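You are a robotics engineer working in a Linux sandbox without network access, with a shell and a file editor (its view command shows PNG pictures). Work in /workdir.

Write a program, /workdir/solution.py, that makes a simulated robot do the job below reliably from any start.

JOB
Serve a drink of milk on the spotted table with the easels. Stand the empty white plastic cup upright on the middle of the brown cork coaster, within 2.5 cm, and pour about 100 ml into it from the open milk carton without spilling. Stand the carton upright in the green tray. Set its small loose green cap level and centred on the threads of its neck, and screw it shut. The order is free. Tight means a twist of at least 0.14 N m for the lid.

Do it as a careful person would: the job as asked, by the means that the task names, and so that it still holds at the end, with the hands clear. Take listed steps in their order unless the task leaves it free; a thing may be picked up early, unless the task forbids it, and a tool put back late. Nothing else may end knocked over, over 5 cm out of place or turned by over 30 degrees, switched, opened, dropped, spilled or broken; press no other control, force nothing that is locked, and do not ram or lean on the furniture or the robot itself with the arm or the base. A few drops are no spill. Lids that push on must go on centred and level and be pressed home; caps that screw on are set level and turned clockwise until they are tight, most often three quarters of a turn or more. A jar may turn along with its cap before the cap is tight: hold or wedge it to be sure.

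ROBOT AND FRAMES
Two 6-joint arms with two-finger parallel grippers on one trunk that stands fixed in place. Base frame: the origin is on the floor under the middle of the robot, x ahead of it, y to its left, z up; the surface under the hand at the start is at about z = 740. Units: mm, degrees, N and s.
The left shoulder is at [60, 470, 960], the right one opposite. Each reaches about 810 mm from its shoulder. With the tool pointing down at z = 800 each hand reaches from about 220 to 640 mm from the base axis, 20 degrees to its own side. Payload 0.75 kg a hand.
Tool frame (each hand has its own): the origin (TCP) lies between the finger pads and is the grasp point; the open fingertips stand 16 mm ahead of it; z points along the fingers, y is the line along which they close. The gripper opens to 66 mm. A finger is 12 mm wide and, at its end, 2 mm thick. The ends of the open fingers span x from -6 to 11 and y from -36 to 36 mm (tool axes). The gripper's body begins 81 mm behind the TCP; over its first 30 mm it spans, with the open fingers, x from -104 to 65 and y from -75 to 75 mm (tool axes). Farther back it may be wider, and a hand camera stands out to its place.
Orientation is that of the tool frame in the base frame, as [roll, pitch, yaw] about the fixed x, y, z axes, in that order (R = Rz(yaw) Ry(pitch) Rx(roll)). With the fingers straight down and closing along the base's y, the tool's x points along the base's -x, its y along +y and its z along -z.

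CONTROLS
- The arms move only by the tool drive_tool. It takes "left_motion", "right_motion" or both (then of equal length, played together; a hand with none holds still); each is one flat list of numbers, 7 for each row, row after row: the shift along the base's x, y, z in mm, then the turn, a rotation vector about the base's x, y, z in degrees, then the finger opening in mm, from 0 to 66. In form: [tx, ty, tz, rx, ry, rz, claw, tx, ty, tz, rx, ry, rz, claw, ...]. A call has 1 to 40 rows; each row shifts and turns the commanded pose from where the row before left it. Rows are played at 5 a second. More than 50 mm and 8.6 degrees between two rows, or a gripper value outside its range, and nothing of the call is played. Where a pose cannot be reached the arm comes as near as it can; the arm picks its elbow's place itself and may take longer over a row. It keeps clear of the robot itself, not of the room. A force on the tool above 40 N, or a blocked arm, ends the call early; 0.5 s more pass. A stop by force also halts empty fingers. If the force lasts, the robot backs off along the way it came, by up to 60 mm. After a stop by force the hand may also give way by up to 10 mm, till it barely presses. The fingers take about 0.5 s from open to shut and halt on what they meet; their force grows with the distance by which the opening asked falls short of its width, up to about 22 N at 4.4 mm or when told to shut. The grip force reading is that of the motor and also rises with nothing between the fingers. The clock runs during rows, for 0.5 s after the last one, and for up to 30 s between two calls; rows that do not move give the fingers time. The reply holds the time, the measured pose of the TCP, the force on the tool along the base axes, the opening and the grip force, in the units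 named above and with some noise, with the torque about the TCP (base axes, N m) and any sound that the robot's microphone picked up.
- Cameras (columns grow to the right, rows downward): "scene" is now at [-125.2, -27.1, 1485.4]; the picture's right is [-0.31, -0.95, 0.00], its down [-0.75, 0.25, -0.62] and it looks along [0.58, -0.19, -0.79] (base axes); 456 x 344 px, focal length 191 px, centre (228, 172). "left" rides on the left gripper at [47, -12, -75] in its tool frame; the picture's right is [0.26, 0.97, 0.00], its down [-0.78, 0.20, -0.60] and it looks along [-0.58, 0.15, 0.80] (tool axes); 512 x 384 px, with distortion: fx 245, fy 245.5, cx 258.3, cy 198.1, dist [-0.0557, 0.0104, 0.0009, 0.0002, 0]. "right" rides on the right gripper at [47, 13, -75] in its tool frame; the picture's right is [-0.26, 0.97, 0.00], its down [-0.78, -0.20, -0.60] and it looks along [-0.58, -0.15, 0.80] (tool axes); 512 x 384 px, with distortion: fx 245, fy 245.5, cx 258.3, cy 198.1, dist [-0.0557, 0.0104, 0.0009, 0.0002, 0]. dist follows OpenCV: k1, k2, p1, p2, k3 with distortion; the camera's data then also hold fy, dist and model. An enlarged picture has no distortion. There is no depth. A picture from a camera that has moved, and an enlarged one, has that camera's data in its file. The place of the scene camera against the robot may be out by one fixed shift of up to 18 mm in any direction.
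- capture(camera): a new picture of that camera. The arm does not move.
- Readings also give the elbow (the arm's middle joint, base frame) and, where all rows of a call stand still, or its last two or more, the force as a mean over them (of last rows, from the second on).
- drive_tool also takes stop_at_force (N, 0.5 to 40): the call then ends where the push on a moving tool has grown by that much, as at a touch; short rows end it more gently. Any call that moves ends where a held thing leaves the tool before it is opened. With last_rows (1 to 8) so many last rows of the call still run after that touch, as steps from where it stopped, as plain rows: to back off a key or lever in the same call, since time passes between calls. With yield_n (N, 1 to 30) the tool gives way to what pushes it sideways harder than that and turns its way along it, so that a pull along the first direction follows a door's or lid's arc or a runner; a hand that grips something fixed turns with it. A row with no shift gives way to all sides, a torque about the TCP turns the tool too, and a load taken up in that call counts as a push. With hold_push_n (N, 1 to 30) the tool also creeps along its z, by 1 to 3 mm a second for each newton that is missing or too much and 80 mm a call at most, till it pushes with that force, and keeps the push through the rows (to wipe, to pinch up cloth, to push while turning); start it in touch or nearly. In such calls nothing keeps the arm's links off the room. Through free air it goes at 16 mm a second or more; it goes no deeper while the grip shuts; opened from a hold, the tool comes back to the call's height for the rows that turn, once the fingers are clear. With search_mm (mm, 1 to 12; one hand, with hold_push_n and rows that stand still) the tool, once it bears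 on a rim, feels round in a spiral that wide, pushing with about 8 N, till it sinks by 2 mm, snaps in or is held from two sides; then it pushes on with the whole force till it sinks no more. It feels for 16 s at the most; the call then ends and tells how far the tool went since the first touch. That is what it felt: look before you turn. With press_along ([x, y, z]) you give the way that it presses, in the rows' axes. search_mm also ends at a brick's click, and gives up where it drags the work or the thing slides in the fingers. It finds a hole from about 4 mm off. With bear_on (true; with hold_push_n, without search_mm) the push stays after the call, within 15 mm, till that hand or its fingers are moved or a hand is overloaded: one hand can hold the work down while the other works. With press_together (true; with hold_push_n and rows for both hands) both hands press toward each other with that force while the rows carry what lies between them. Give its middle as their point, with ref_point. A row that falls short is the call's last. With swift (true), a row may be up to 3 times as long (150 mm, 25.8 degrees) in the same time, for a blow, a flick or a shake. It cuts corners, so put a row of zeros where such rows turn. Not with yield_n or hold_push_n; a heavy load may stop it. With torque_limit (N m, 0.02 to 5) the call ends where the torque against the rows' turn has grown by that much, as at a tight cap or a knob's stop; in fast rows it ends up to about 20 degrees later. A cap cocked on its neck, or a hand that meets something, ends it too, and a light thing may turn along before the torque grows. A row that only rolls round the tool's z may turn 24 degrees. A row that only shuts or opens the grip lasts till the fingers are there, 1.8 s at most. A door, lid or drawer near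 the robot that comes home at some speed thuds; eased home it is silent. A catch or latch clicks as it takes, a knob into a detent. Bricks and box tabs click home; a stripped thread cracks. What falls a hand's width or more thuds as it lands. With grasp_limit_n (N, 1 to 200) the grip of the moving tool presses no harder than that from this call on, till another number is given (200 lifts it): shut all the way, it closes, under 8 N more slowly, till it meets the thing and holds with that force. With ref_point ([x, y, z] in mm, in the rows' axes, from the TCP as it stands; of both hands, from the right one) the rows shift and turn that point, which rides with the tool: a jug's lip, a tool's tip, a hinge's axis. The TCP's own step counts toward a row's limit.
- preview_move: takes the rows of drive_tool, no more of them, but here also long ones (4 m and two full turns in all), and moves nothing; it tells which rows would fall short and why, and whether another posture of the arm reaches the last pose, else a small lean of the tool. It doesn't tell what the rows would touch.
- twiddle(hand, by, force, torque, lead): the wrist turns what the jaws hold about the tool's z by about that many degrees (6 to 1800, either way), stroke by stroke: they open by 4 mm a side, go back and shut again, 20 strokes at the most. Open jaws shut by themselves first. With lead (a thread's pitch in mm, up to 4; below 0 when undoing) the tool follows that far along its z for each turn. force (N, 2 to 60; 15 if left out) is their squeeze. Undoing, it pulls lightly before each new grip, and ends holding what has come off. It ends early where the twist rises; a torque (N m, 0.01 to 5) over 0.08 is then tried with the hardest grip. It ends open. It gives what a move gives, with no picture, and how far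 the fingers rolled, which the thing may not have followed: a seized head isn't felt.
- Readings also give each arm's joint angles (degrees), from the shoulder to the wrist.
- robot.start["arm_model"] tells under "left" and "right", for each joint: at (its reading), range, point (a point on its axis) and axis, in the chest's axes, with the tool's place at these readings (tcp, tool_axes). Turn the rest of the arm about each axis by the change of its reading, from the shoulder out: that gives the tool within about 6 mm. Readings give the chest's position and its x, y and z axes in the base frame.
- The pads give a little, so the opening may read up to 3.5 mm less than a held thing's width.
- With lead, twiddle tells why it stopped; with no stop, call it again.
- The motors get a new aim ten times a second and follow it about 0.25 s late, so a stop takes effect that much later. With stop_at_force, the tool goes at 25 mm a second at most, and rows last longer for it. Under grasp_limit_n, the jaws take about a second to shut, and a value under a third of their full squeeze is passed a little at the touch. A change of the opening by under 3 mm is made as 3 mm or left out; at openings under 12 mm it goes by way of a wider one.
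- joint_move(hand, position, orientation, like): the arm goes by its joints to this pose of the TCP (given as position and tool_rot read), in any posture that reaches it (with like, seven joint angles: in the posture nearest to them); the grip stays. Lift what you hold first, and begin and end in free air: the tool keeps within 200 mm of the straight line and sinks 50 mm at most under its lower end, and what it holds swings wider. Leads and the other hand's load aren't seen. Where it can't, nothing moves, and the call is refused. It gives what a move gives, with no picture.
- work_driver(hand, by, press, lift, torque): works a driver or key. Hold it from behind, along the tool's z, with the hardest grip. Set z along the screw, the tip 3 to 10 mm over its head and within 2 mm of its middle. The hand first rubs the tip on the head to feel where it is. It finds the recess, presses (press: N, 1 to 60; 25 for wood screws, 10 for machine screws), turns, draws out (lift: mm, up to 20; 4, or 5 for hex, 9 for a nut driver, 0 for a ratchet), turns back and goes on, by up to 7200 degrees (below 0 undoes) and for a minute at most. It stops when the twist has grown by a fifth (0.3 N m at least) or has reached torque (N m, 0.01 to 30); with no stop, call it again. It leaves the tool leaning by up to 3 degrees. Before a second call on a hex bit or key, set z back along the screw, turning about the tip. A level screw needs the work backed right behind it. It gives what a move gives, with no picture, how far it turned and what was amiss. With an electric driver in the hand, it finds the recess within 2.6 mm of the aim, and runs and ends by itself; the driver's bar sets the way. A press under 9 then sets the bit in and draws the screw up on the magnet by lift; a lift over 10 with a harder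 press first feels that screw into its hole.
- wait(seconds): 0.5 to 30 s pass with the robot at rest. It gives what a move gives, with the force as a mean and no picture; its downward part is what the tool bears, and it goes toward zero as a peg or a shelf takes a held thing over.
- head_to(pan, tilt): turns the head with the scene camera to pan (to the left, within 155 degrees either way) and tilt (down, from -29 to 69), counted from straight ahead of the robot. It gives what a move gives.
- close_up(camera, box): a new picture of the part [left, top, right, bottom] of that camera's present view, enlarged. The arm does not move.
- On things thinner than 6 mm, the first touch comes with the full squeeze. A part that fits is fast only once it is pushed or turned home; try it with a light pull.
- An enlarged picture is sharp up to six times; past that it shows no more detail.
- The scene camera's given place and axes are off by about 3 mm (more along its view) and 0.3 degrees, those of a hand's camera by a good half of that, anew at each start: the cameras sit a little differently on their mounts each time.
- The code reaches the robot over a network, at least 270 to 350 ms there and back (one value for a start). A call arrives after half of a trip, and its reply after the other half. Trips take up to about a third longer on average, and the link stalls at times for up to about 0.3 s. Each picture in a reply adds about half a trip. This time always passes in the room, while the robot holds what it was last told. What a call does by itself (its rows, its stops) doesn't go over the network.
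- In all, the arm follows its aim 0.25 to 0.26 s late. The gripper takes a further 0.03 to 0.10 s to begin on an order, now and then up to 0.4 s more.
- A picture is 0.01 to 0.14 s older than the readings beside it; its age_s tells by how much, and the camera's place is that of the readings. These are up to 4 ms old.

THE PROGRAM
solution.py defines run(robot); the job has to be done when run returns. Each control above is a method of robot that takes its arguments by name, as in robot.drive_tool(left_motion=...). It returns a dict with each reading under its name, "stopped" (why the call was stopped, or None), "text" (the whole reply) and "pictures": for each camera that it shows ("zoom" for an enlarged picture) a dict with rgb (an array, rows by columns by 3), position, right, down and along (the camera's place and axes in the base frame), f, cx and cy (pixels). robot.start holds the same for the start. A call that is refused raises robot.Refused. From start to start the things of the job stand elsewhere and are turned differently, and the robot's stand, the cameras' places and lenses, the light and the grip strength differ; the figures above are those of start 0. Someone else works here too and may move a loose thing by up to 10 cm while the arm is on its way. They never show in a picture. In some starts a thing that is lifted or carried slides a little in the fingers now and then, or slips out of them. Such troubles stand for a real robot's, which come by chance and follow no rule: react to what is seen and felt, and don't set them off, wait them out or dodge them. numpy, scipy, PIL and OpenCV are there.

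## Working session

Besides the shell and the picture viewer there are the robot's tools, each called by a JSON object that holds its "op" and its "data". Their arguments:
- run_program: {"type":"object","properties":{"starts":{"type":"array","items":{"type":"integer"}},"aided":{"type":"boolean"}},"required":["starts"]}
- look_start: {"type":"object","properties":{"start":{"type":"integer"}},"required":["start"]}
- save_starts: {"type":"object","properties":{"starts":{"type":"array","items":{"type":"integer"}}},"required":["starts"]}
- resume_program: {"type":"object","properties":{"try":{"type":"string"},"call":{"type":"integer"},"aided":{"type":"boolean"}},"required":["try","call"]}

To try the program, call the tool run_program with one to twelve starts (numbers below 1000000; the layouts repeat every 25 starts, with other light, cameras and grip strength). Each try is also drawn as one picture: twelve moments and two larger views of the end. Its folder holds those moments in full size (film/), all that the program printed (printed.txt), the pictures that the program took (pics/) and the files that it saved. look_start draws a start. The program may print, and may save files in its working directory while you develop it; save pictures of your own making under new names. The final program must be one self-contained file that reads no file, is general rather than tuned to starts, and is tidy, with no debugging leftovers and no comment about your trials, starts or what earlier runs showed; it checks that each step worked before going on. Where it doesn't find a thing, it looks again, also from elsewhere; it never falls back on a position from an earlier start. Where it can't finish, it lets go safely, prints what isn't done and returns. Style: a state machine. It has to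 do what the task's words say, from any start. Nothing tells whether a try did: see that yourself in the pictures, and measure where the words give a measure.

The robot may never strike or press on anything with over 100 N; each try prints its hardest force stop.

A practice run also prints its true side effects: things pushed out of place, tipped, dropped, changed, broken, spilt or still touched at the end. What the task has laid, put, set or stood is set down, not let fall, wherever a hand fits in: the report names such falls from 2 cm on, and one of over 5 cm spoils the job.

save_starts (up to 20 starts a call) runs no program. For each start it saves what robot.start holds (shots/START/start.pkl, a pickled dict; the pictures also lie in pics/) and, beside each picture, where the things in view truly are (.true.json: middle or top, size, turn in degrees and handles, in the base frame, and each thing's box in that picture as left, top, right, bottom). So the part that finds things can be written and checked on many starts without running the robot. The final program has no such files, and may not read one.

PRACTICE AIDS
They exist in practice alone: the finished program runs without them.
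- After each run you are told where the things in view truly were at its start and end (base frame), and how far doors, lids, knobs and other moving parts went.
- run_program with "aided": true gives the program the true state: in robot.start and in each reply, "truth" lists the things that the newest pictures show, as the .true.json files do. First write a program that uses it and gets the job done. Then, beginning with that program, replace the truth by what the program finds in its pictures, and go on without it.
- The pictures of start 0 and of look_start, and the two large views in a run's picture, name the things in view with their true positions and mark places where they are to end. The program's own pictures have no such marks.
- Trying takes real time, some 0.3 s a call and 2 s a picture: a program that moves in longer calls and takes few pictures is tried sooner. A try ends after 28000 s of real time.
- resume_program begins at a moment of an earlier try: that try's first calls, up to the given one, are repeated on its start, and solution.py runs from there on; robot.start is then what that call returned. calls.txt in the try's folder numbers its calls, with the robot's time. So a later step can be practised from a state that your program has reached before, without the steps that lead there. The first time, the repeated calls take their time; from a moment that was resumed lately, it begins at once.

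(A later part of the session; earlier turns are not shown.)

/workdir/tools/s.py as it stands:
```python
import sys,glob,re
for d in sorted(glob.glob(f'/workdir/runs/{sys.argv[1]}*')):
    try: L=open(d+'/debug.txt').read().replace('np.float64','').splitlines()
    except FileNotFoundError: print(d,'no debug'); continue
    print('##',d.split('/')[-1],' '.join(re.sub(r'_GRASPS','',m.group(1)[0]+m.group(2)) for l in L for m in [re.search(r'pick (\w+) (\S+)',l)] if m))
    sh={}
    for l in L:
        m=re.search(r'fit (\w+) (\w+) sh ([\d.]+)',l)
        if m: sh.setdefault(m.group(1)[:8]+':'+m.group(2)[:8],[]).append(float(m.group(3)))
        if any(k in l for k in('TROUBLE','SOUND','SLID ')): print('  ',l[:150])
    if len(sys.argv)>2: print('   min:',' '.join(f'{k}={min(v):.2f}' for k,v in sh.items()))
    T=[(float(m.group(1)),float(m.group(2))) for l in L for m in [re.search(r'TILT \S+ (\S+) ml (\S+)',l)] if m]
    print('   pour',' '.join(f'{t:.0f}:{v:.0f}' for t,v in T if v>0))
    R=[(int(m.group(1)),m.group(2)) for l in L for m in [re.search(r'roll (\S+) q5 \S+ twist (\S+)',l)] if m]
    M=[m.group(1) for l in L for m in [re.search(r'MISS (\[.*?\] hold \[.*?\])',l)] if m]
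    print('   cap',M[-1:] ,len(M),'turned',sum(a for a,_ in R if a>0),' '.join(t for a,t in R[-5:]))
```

```bash
cd /workdir; python tools/s.py 048 | grep -v "SLID" | cut -c1-200; echo; grep -v "sight \|in_sight" runs/048_start202/debug.txt | cut -c1-220 | head -120
```

```text
## 048_start200 rTOP[1] rEMPTY_CUP[0] rSIDE[0] lCAP[0]
   pour 97:13 97:18 98:26 98:42 99:52 99:56 99:61 99:70 100:75 101:84 101:91 101:97 87:97 90:97 94:95
   cap ['[-0.3  0.   5.5] hold [-0.2  0.1 25. ]'] 3 turned 307 0.05 0.05 0.14 0.24 0.26
## 048_start202 rTOP[5] rTOP[5] rTOP[5] rEMPTY_CUP[4] rSIDE[1]
   [38 77] !! TROUBLE the carton did not come up with the hand
   [73 150] !! TROUBLE the carton did not come up with the hand
   [202 423] !! TROUBLE the carton can't be found
   [217 460] !! TROUBLE the carton can't be found
   [232 496] !! TROUBLE the carton can't be found
   [247 533] !! TROUBLE the carton can't be found
   [262 570] !! TROUBLE the carton can't be found
   pour 
   cap [] 0 turned 0 
## 048_start203 rTOP[1] rEMPTY_CUP[0] rSIDE[0] lCAP[0]
   pour 96:27 96:50 96:56 96:60 96:69 96:76 97:85 97:94 98:102 84:102 86:102 90:102
   cap ['[-0.1  0.9  4.4] hold [ 0.1 -0.1 16.2]'] 3 turned 276 -0.03 0.12 0.21 0.29 0.48
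## 048_start205 rTOP[0] rEMPTY_CUP[4] rSIDE[1] lCAP[0]
   pour 96:4 96:8 96:22 97:29 97:40 97:45 98:56 98:63 98:70 98:74 99:84 100:93 100:103 86:103 89:99 92:102
   cap ['[-0.3  0.5  5.2] hold [-1.3  0.1 17.1]'] 3 turned 271 -0.05 0.04 0.17 0.28 0.31
## 048_start207 rTOP[0] rEMPTY_CUP[4] rSIDE[0] lCAP[0]
   pour 95:12 96:27 97:36 97:42 98:52 98:64 99:70 99:84 99:90 99:97 85:94 88:91 91:91 99:103 84:95 88:94 91:94
   cap ['[-0.3 -0.5  4.9] hold [ 1.1 -0.1 16.7]'] 3 turned 266 -0.04 0.08 0.19 0.24 0.3
## 048_start208 rTOP[1] rEMPTY_CUP[0] rSIDE[1] lCAP[0]
   pour 96:34 96:47 96:56 96:68 97:78 97:86 97:94 83:94 86:94 89:94
   cap ['[-0.3  0.5  4.8] hold [-0.1  0.  19.9]'] 3 turned 271 0.08 0.08 0.16 0.29 0.34
## 048_start214 rTOP[4] rEMPTY_CUP[4] rSIDE[1] lCAP[0]
   pour 95:3 96:11 96:27 97:40 97:46 97:56 98:63 98:70 98:80 98:89 99:97 85:94 87:94 91:95
   cap ['[-0.1  0.3  5.3] hold [ 0.9 -0.  17.5]'] 3 turned 270 0.03 -0.01 0.16 0.32 0.34
## 048_start216 rEMPTY_CUP[0] rSIDE[2] lCAP[0] rSIDE[1]
   pour 95:24 95:34 95:45 96:51 96:60 96:70 97:81 97:93 97:101 82:97 86:102 89:103
   cap ['[-0.1 -0.   5.2] hold [ 1.   0.2 17.6]'] 3 turned 271 0.04 -0.02 0.11 0.3 0.31
## 048_start218 rTOP[1] rEMPTY_CUP[0] rSIDE[1] lCAP[0]
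   pour 94:11 95:17 95:32 96:45 96:51 96:58 97:70 97:80 97:86 97:94 83:97 86:90 89:90 97:89 98:110 84:110 87:109 90:109
   cap ['[-0.   0.1  5.3] hold [-0.1  0.2 18.2]'] 3 turned 271 -0.01 0.08 0.16 0.28 0.27
## 048_start219 rTOP[4] rEMPTY_CUP[4] rSIDE[1] lCAP[0]
   pour 96:22 96:23 97:24 97:45 97:52 98:61 98:70 98:67 99:88 99:94 100:102 86:99 88:99 92:99
   cap ['[-0.1 -0.1  5.4] hold [-0.7  0.1 20.4]'] 3 turned 271 -0.03 0.08 0.13 0.27 0.3
## 048_start221 rTOP[1] rEMPTY_CUP[0] rSIDE[1] lCAP[0]
   pour 95:15 95:22 96:30 96:40 96:50 97:58 97:68 97:76 98:80 98:91 99:99 84:105 87:105 90:105
   cap ['[-0.3  0.2  5.9] hold [ 0.9  0.1 18.6]'] 3 turned 277 0.0 0.09 0.21 0.3 0.49
## 048_start224 rTOP[5] rEMPTY_CUP[6] rSIDE[1] lCAP[0]
   pour 97:32 97:25 98:26 98:37 100:55 100:68 101:89 102:99 88:98 90:93 93:95
   cap ['[-0.7  0.   5.6] hold [-0.4  0.3 18. ]'] 3 turned 271 -0.1 0.07 0.16 0.3 0.36

[0 0] == begin cpu 1
[1 3]   jump r [40.1  5.8 84.9 -2.  89.2 41.5] -> [-25.4 -28.  112.9   0.   95.2 -25.4]
[2 5]   jump l [51.9 18.4 67.   2.1 92.6 53.2] -> [ 22.4 -33.1 116.2  -0.   96.9  22.4]
[8 7]   search carton (array([329.1, -55.3, 740. ]), np.float64(0.86))
[9 7]   fit CARTON confirm sh 0.99 d [-0.  -0.   0.  -0.  -0.  -0.1] mid [329.  -55.3 841.8] 166 0 true None
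[9 7]   easel [   0.  434. -520. -274.]
[9 7]   easel [  1. 464. -16. 482.]
[9 7]   search cup (array([ 413.3, -171. ,  740. ]), np.float64(0.76))
[10 7]   fit CUP confirm sh 0.87 d [-0.1 -0.1 -0.   0.  -0.   0.6] mid [ 413.1 -171.1  781.5] 1 0 true None
[10 7]   search tray (array([348.6,  86.8, 740. ]), np.float64(0.69))
[11 7]   fit TRAY confirm sh 0.66 d [ 0.1 -0.3 -0.   0.   0.   0.2] mid [348.7  86.5 752.5] 0 0 true None
[11 7]   search coaster (array([ 267.5, -185.9,  740. ]), np.float64(0.95))
[12 7]   fit COASTER confirm sh 0.87 d [ 0.  -0.3  0.   0.   0.  -0. ] mid [ 267.5 -186.3  742. ] 2 0 true None
[12 7]   search cap (array([306.4, 216.7, 740. ]), np.float64(0.95))
[13 7]   fit CAP confirm sh 1.00 d [-0.3 -0.  -0.   0.  -0.  -0. ] mid [306.1 216.7 745.5] 0 0 true None
[13 7] == stage_carton cpu 8
[13 7]   pick right TOP_GRASPS[5] yaw -14 merit 20 [ 70.7  29.   85.5 -38.3  67.2 100.7]
[17 37]   fit CARTON confirm sh 0.99 d [-0.1  0.   0.  -0.  -0.   0. ] mid [329.  -55.3 841.8] 166 0 true None
[19 41]   fit CARTON aim sh 0.93 d [-0.2 -0.1  0.2  0.   0.  -0.1] mid [328.9 -55.4 841.9] -14 0 true None
[20 44]   go r [328.9 -55.4 960.4] gap [ 1.2  0.2  0.5  0.1 -0.2 -0.2] calls 1 open 66.0 F [-2.7 -8.7 -4.7]
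[21 44]   fit CARTON aim sh 0.93 d [ 0.6 -0.2 -0.3  0.   0.   0.3] mid [329.4 -55.6 841.6] -14 0 true None
[23 49]   go r [329.4 -55.6 953.6] gap [ 0.2 -0.3 -0.5  0.1 -0.1 -0.2] calls 2 open 66.0 F [ 1.1  2.5 -1.2]
[24 49]   fit CARTON aim sh 0.89 d [ 0.1  0.1 -0.1  0.   0.  -0.1] mid [329.6 -55.5 841.6] -14 0 true None
[25 52]   go r [329.6 -55.5 934.1] gap [ 0.1  1.1  1.   0.2 -0.1 -0.1] calls 1 open 66.0 F [-0.8 -2.1 -2.5]
[26 52]   fit CARTON aim sh 0.74 d [-0.6  0.4  0.3 -0.  -0.  -0.3] mid [329.  -55.1 841.9] -14 0 true None
[27 56]   go r [329.  -55.1 905.2] gap [ 0.6 -0.2 -0.1  0.1  0.  -0.1] calls 1 open 66.0 F [-0.6  1.3 -0.9]
[28 58]   grip r (0, 200) 60.0 33.1 moved [ 0.1 -0.1 -0. ]
[30 58]   search carton None
[30 58] == set_carton cpu 23
[30 58]   carry merit 20  [array([328.5, -55. , 950.1]), array([320.5,   8. , 950.1]), array([312.6,  71. , 950.1])] q [ 70.8  29.   85.4 -38.2  67.5 100.7] burden 10.5
[32 64]   go r [328.5 -55.  950.1] gap [ 0.3  0.   3.   0.1 -0.2  0.4] calls 2 open 60.0 F [ 3.7 13.2 -4.7]
[33 64]   fit CARTON g sh 0.04 d [-0.8  0.2 -2.9 -0.3 -1.1  0. ] mid [325.8 -54.1 881. ] -15 1 true None
[33 64]   fit CARTON g sh 0.04 d [ 0.1 -0.   0.2 -0.   0.1  0. ] mid [328.7 -54.9 878.1] -15 0 true None
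[33 64]   fit CARTON g sh 0.18 d [-0.6 -1.  -2.5  1.1 -0.4 -0.1] mid [327.  -57.8 868.4] -15 1 true None
[33 64]   fit CARTON g sh 0.64 d [-1.  -1.3 -3.8 -0.4  0.2  0.5] mid [327.8 -55.6 860.1] -14 1 true None
[33 64]   LEARN [ -0.2  -0.2 -23.8] [ 0.4 -0.1 -0.5]
[33 64]   LOAD carton slide 23.9 SLID tilt 1 [327.8 -55.6 860.1] None
[34 67]   go r [328.7 -54.8 937.9] gap [ 0.4 -1.  -1.2 -0.4 -0.1 -0. ] calls 1 open 60.3 F [ 4.2 10.  -3.7]
[35 70]   go r [328.3 -53.9 923.9] gap [-0.  -0.  -4.6 -0.2  0.1 -0.2] calls 1 open 60.0 F [-0.3  5.2  6.8]
[36 71]   relax [-0.2  0.2  0.2  0.  -0.1  0.1]
[36 71]   set [ 0.   3.1 -0.2] None
[37 73]   grip r (66,) 66.0 0.1 moved [-0.4 -0.3 -0.1]
[38 77]   go r [327.8 -54.7 993.7] gap [-0.7 -0.8  1.5  0.  -0.1  0. ] calls 1 open 66.0 F [ 4.8 10.2  0.8]
[38 77] !! TROUBLE the carton did not come up with the hand
[38 77] == recover cpu 24
[40 80] == survey cpu 24
[42 86]   fit CARTON confirm sh 0.98 d [-1.8 -2.3  0.  -0.  -0.   0. ] mid [327.1 -54.3 841.8] -14 0 true None
[43 86]   fit CUP confirm sh 0.88 d [ 0.1 -0.  -0.   0.  -0.   0.2] mid [ 413.2 -171.1  781.5] 1 0 true None
[44 86]   fit TRAY confirm sh 0.60 d [-0.3  0.  -0.   0.   0.   0. ] mid [348.5  86.5 752.5] 0 0 true None
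[45 86]   fit COASTER confirm sh 0.99 d [ 0.2  0.4  0.  -0.   0.  -0.1] mid [ 267.7 -185.9  742. ] 2 0 true None
[46 86]   fit CAP confirm sh 1.00 d [-0.  0. -0.  0. -0. -0.] mid [306.1 216.7 745.5] 0 0 true None
[46 86] == stage_carton cpu 24
[46 86]   pick right TOP_GRASPS[5] yaw -14 merit 20 [ 70.9  28.9  85.5 -38.2  67.4 100.7]
[50 108]   fit CARTON confirm sh 0.99 d [-0.2  0.   0.  -0.  -0.   0. ] mid [327.  -54.2 841.8] -14 0 true None
[52 112]   fit CARTON aim sh 0.90 d [-0.2 -0.1  0.2 -0.   0.  -0.2] mid [327.  -54.4 842. ] -14 0 true None
[53 115]   go r [327.  -54.4 960.5] gap [ 0.2 -0.4  0.2 -0.1  0.  -0.2] calls 1 open 66.0 F [2.8 6.3 0.6]
[54 115]   fit CARTON aim sh 0.96 d [ 0.2  0.  -0.2  0.   0.   0.2] mid [327.2 -54.4 841.8] -14 0 true None
[58 122]   go r [327.2 -54.4 953.8] gap [-0.4 -0.1  0.4 -0.2  0.1  0.1] calls 4 open 66.0 F [ 4.3 11.7  2.2]
[59 122]   fit CARTON aim sh 0.90 d [ 0.3 -0.  -0.1  0.   0.   0.1] mid [327.4 -54.4 841.7] -14 0 true None
[60 126]   go r [327.4 -54.4 934.2] gap [ 0.5  1.2  2.4  0.1 -0.1  0.3] calls 1 open 66.0 F [-2.7 -2.8 -2.6]
[61 126]   fit CARTON aim sh 0.73 d [-0.5  0.5  0.3 -0.  -0.  -0.4] mid [326.9 -53.9 841.9] -14 0 true None
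[62 129]   go r [326.9 -53.9 905.2] gap [ 0.  -0.5 -0.6 -0.2  0.   0. ] calls 1 open 66.0 F [-0.5 -0.3 -1.6]
[63 131]   grip r (0, 200) 60.0 32.9 moved [ 0.1 -0.1  0.2]
[65 131]   search carton None
[65 131] == set_carton cpu 39
[65 131]   carry merit 20  [array([327.1, -53.5, 950.8]), array([319.5,   9.1, 950.8]), array([312. ,  71.7, 950.8])] q [ 70.9  29.   85.2 -38.1  67.6 100.8] burden 10.5
[67 138]   go r [327.1 -53.5 950.8] gap [ 1.2  1.4  1.   0.1 -0.2  0.3] calls 2 open 60.3 F [-0.3 -1.9 -9.3]
[68 138]   fit CARTON g sh 0.04 d [-1.3  0.3 -2.3 -0.5 -1.7  0. ] mid [321.2 -54.2 883.4] -14 2 true None
[68 138]   fit CARTON g sh 0.02 d [-0.3  0.1 -0.8  0.  -0.5 -0.1] mid [324.3 -55.4 879. ] -15 0 true None
[68 138]   fit CARTON g sh 0.12 d [-2.  -1.1 -3.   0.9 -2.   0.1] mid [319.9 -58.2 869.7] -14 2 true None
[68 138]   fit CARTON g sh 0.17 d [-0.  -1.1 -1.1  0.9 -0.1  0.5] mid [325.1 -58.2 864.6] -14 1 true None
[68 138]   fit CARTON g sh 0.81 d [-1.5 -1.1 -2.  -0.5  0.1  1. ] mid [324.1 -55.7 854.7] -14 1 true None
[68 138]   LEARN [ -1.2   0.5 -31. ] [ 0.6 -0.  -1. ]
[68 138]   LOAD carton slide 31.8 SLID tilt 1 [324.1 -55.7 854.7] None
[69 140]   go r [328.1 -54.2 945.8] gap [-0.2  0.  -1.2 -0.  -0.  -0. ] calls 1 open 60.3 F [ 0.5  1.  -6.2]
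[70 143]   go r [328.3 -54.3 931.8] gap [-0.2 -1.  -4.8 -0.1  0.3 -0.5] calls 1 open 60.3 F [1.7 7.4 6.8]
[71 144]   relax [-0.2 -0.2  0.1  0.   0.1 -0.1]
[71 144]   set [ 0.8  1.3 -0.1] None
[72 146]   grip r (66,) 66.0 0.0 moved [-0.5 -0.7 -0.3]
[73 150]   go r [ 327.9  -54.5 1001.8] gap [ 0.5  0.3 -2.3 -0.3 -0.1  0.3] calls 1 open 66.0 F [2.9 7.1 3.4]
[73 150] !! TROUBLE the carton did not come up with the hand
[73 150] == recover cpu 39
[75 152] == survey cpu 39
[77 158]   fit CARTON confirm sh 0.98 d [-1.9 -3.3  0.  -0.  -0.  -0.5] mid [325.9 -55.9 841.8] -14 0 true None
[78 158]   fit CUP confirm sh 0.87 d [ 0.   0.  -0.   0.  -0.   0.7] mid [ 413.2 -171.   781.5] 2 0 true None
[79 158]   fit TRAY confirm sh 0.59 d [ 0.  0. -0.  0.  0. -0.] mid [348.5  86.5 752.5] 0 0 true None
[80 158]   fit COASTER confirm sh 0.93 d [0.1 0.1 0.  0.  0.  0. ] mid [ 267.9 -185.8  742. ] 2 0 true None
[81 158]   fit CAP confirm sh 1.00 d [-0.  0. -0.  0. -0. -0.] mid [306.1 216.7 745.5] 0 0 true None
[81 158] == stage_carton cpu 39
[81 158]   pick right TOP_GRASPS[5] yaw -14 merit 20 [ 71.   28.7  85.9 -38.3  67.4 101.1]
[85 182]   fit CARTON confirm sh 0.98 d [-0.1  0.   0.  -0.  -0.   0.1] mid [325.8 -55.9 841.8] -14 0 true None
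[87 186]   fit CARTON aim sh 0.95 d [-0.  -0.1  0.1 -0.   0.   0.1] mid [325.9 -56.  841.8] -14 0 true None
[88 189]   go r [325.9 -56.  960.3] gap [-0.7  1.7 -0.1 -0.1 -0.1  0.3] calls 1 open 66.0 F [ 0.3  0.1 -1.3]
[89 189]   fit CARTON aim sh 0.94 d [ 0.3 -0.  -0.2  0.   0.  -0. ] mid [326.2 -56.1 841.6] -14 0 true None
[92 195]   go r [326.2 -56.1 953.6] gap [ 0.5 -0.6 -0.5 -0.3  0.   0.3] calls 3 open 66.0 F [ 5.3 12.4  2.6]
[93 195]   fit CARTON aim sh 0.92 d [-0.1  0.   0.   0.   0.   0. ] mid [326.1 -56.  841.7] -14 0 true None
[94 199]   go r [326.1 -56.  934.2] gap [-0.   0.9  1.8  0.1 -0.1 -0. ] calls 1 open 66.0 F [ 3.2  9.5 -1. ]
[95 199]   fit CARTON aim sh 0.73 d [-0.8  0.2  0.6 -0.  -0.  -0.2] mid [325.3 -55.8 842.3] -14 0 true None
[96 203]   go r [325.3 -55.8 905.6] gap [ 1.2 -0.6 -0.4  0.  -0.1 -0.1] calls 1 open 66.0 F [ 0.2  3.3 -0.5]
[97 204]   grip r (0, 200) 60.0 33.0 moved [0.6 0.1 0.7]
[99 204]   search carton None
[99 204] == set_carton cpu 56
[99 204]   carry merit 20  [array([324.7, -55.1, 951.1]), array([318.2,   7.9, 951.1]), array([311.7,  70.9, 951.1])] q [ 71.2  28.6  85.8 -38.4  67.6 101.3] burden 10.4
[101 211]   go r [324.7 -55.1 951.1] gap [ 0.5 -0.5  4.1  0.3 -0.4  0.2] calls 2 open 60.0 F [ 3.5 13.3 -4.8]
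[102 211]   fit CARTON g sh 0.42 d [ 0.1  2.  -6.8  0.6  0.4  0.8] mid [325.2 -54.8 876. ] -14 1 true None
[102 211]   fit CARTON g sh 0.41 d [-1.3 -0.4 -2.   1.2  0.8 -0.9] mid [324.6 -58.2 874.8] -15 2 true None
[102 211]   fit CARTON g sh 0.14 d [-1.6 -1.4 -0.9  0.1 -2.1 -1. ] mid [319.1 -57.2 868.8] -16 2 true None
[102 211]   fit CARTON g sh 0.18 d [-2.  -0.   3.2  0.3 -0.4  0. ] mid [321.7 -56.4 866. ] -15 0 true None
[102 211]   fit CARTON g sh 0.03 d [ 0.   0.4 -0.8 -0.3 -0.   0.1] mid [324.3 -55.  853. ] -14 1 true None
[102 211]   LEARN [ 1.2  0.4 -6.8] [-0.5 -0.5 -0.8]
[102 211]   LOAD carton slide 7.8  tilt 1 [325.2 -54.8 876. ] None
[103 218]   go r [311.7  70.9 957.8] gap [-0.2  2.9 -2.6  0.3  0.4 -0.3] calls 1 open 60.0 F [-0.3 -2.6 -5.5]
[104 218]   fit CARTON g sh 0.62 d [ 1.5  2.2 -0.1  0.5 -0.3  0.1] mid [313.6  71.6 889.6] 76 0 true None
[104 218]   LEARN [ 0.7 -0.5 -0.1] [ 0.2  0.6 -0.1]
[104 218]   LOAD carton slide 8.0  tilt 0 [313.6  71.6 889.6] None
[105 218]   fit TRAY confirm sh 0.92 d [ 0.2 -0.  -0.   0.  -0.   0. ] mid [348.7  86.5 752.5] 0 0 true None
[106 222]   go r [311.2  69.1 926. ] gap [-0.6  0.7 -1.   0.2  0.4 -0. ] calls 1 open 60.0 F [ 1.4  1.4 -6.7]
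[107 225]   go r [311.8  68.4 912. ] gap [ 0.3  0.3 -4.4 -0.3  0.4 -0.2] calls 1 open 60.0 F [2.1 3.6 3.6]
[108 226]   relax [ 0.4 -0.2  0.2  0.1  0.2 -0.4]
[108 226]   set [ 2.5 -0.8 -0.4] None
```

View /workdir/runs/048_start202/film.png

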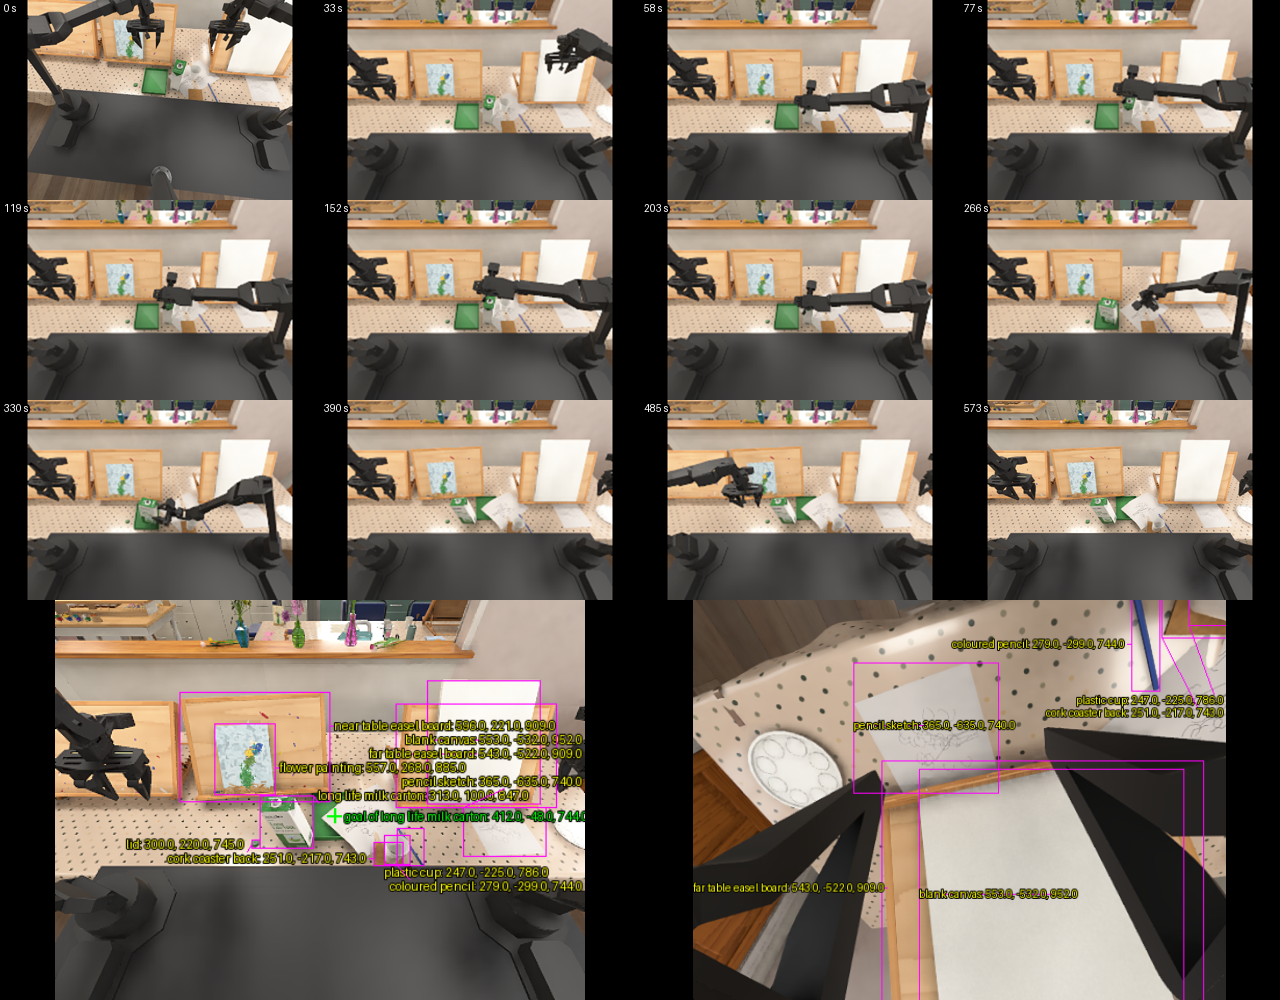

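```bash
cd /workdir && wc -l src/*.py && wc -l runs/048_start202/debug.txt && grep -n "" runs/048_start202/debug.txt | sed -n 1,20p | cut -c1-220
```

```text
   125 src/10_geometry.py
   189 src/20_cameras.py
   242 src/25_things.py
   339 src/30_arm.py
   146 src/40_room.py
    49 src/45_milk.py
   302 src/50_plan.py
   297 src/60_skills.py
   409 src/70_job.py
  2098 total
361 runs/048_start202/debug.txt
1:[0 0] == begin cpu 1
2:[0 0]   sight right True [ 6.6 -1.2 -0.9 -0.9 -1.9 -1.5]
3:[0 0]   sight left True [  1.4 -10.3   1.6  -3.5  -0.    1.1]
4:[1 3]   jump r [40.1  5.8 84.9 -2.  89.2 41.5] -> [-25.4 -28.  112.9   0.   95.2 -25.4]
5:[2 5]   jump l [51.9 18.4 67.   2.1 92.6 53.2] -> [ 22.4 -33.1 116.2  -0.   96.9  22.4]
6:[7 7]   sight right True [ 4.  -1.   0.5  0.3 -0.3 -0.1]
7:[8 7]   sight left True [-3.7 -0.4 -1.6 -0.1  0.1 -0. ]
8:[8 7]   search carton (array([329.1, -55.3, 740. ]), np.float64(0.86))
9:[9 7]   fit CARTON confirm sh 0.99 d [-0.  -0.   0.  -0.  -0.  -0.1] mid [329.  -55.3 841.8] 166 0 true None
10:[9 7]   easel [   0.  434. -520. -274.]
11:[9 7]   easel [  1. 464. -16. 482.]
12:[9 7]   search cup (array([ 413.3, -171. ,  740. ]), np.float64(0.76))
13:[10 7]   fit CUP confirm sh 0.87 d [-0.1 -0.1 -0.   0.  -0.   0.6] mid [ 413.1 -171.1  781.5] 1 0 true None
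14:[10 7]   search tray (array([348.6,  86.8, 740. ]), np.float64(0.69))
15:[11 7]   fit TRAY confirm sh 0.66 d [ 0.1 -0.3 -0.   0.   0.   0.2] mid [348.7  86.5 752.5] 0 0 true None
16:[11 7]   search coaster (array([ 267.5, -185.9,  740. ]), np.float64(0.95))
17:[12 7]   fit COASTER confirm sh 0.87 d [ 0.  -0.3  0.   0.   0.  -0. ] mid [ 267.5 -186.3  742. ] 2 0 true None
18:[12 7]   search cap (array([306.4, 216.7, 740. ]), np.float64(0.95))
19:[13 7]   fit CAP confirm sh 1.00 d [-0.3 -0.  -0.   0.  -0.  -0. ] mid [306.1 216.7 745.5] 0 0 true None
20:[13 7] == stage_carton cpu 8
```

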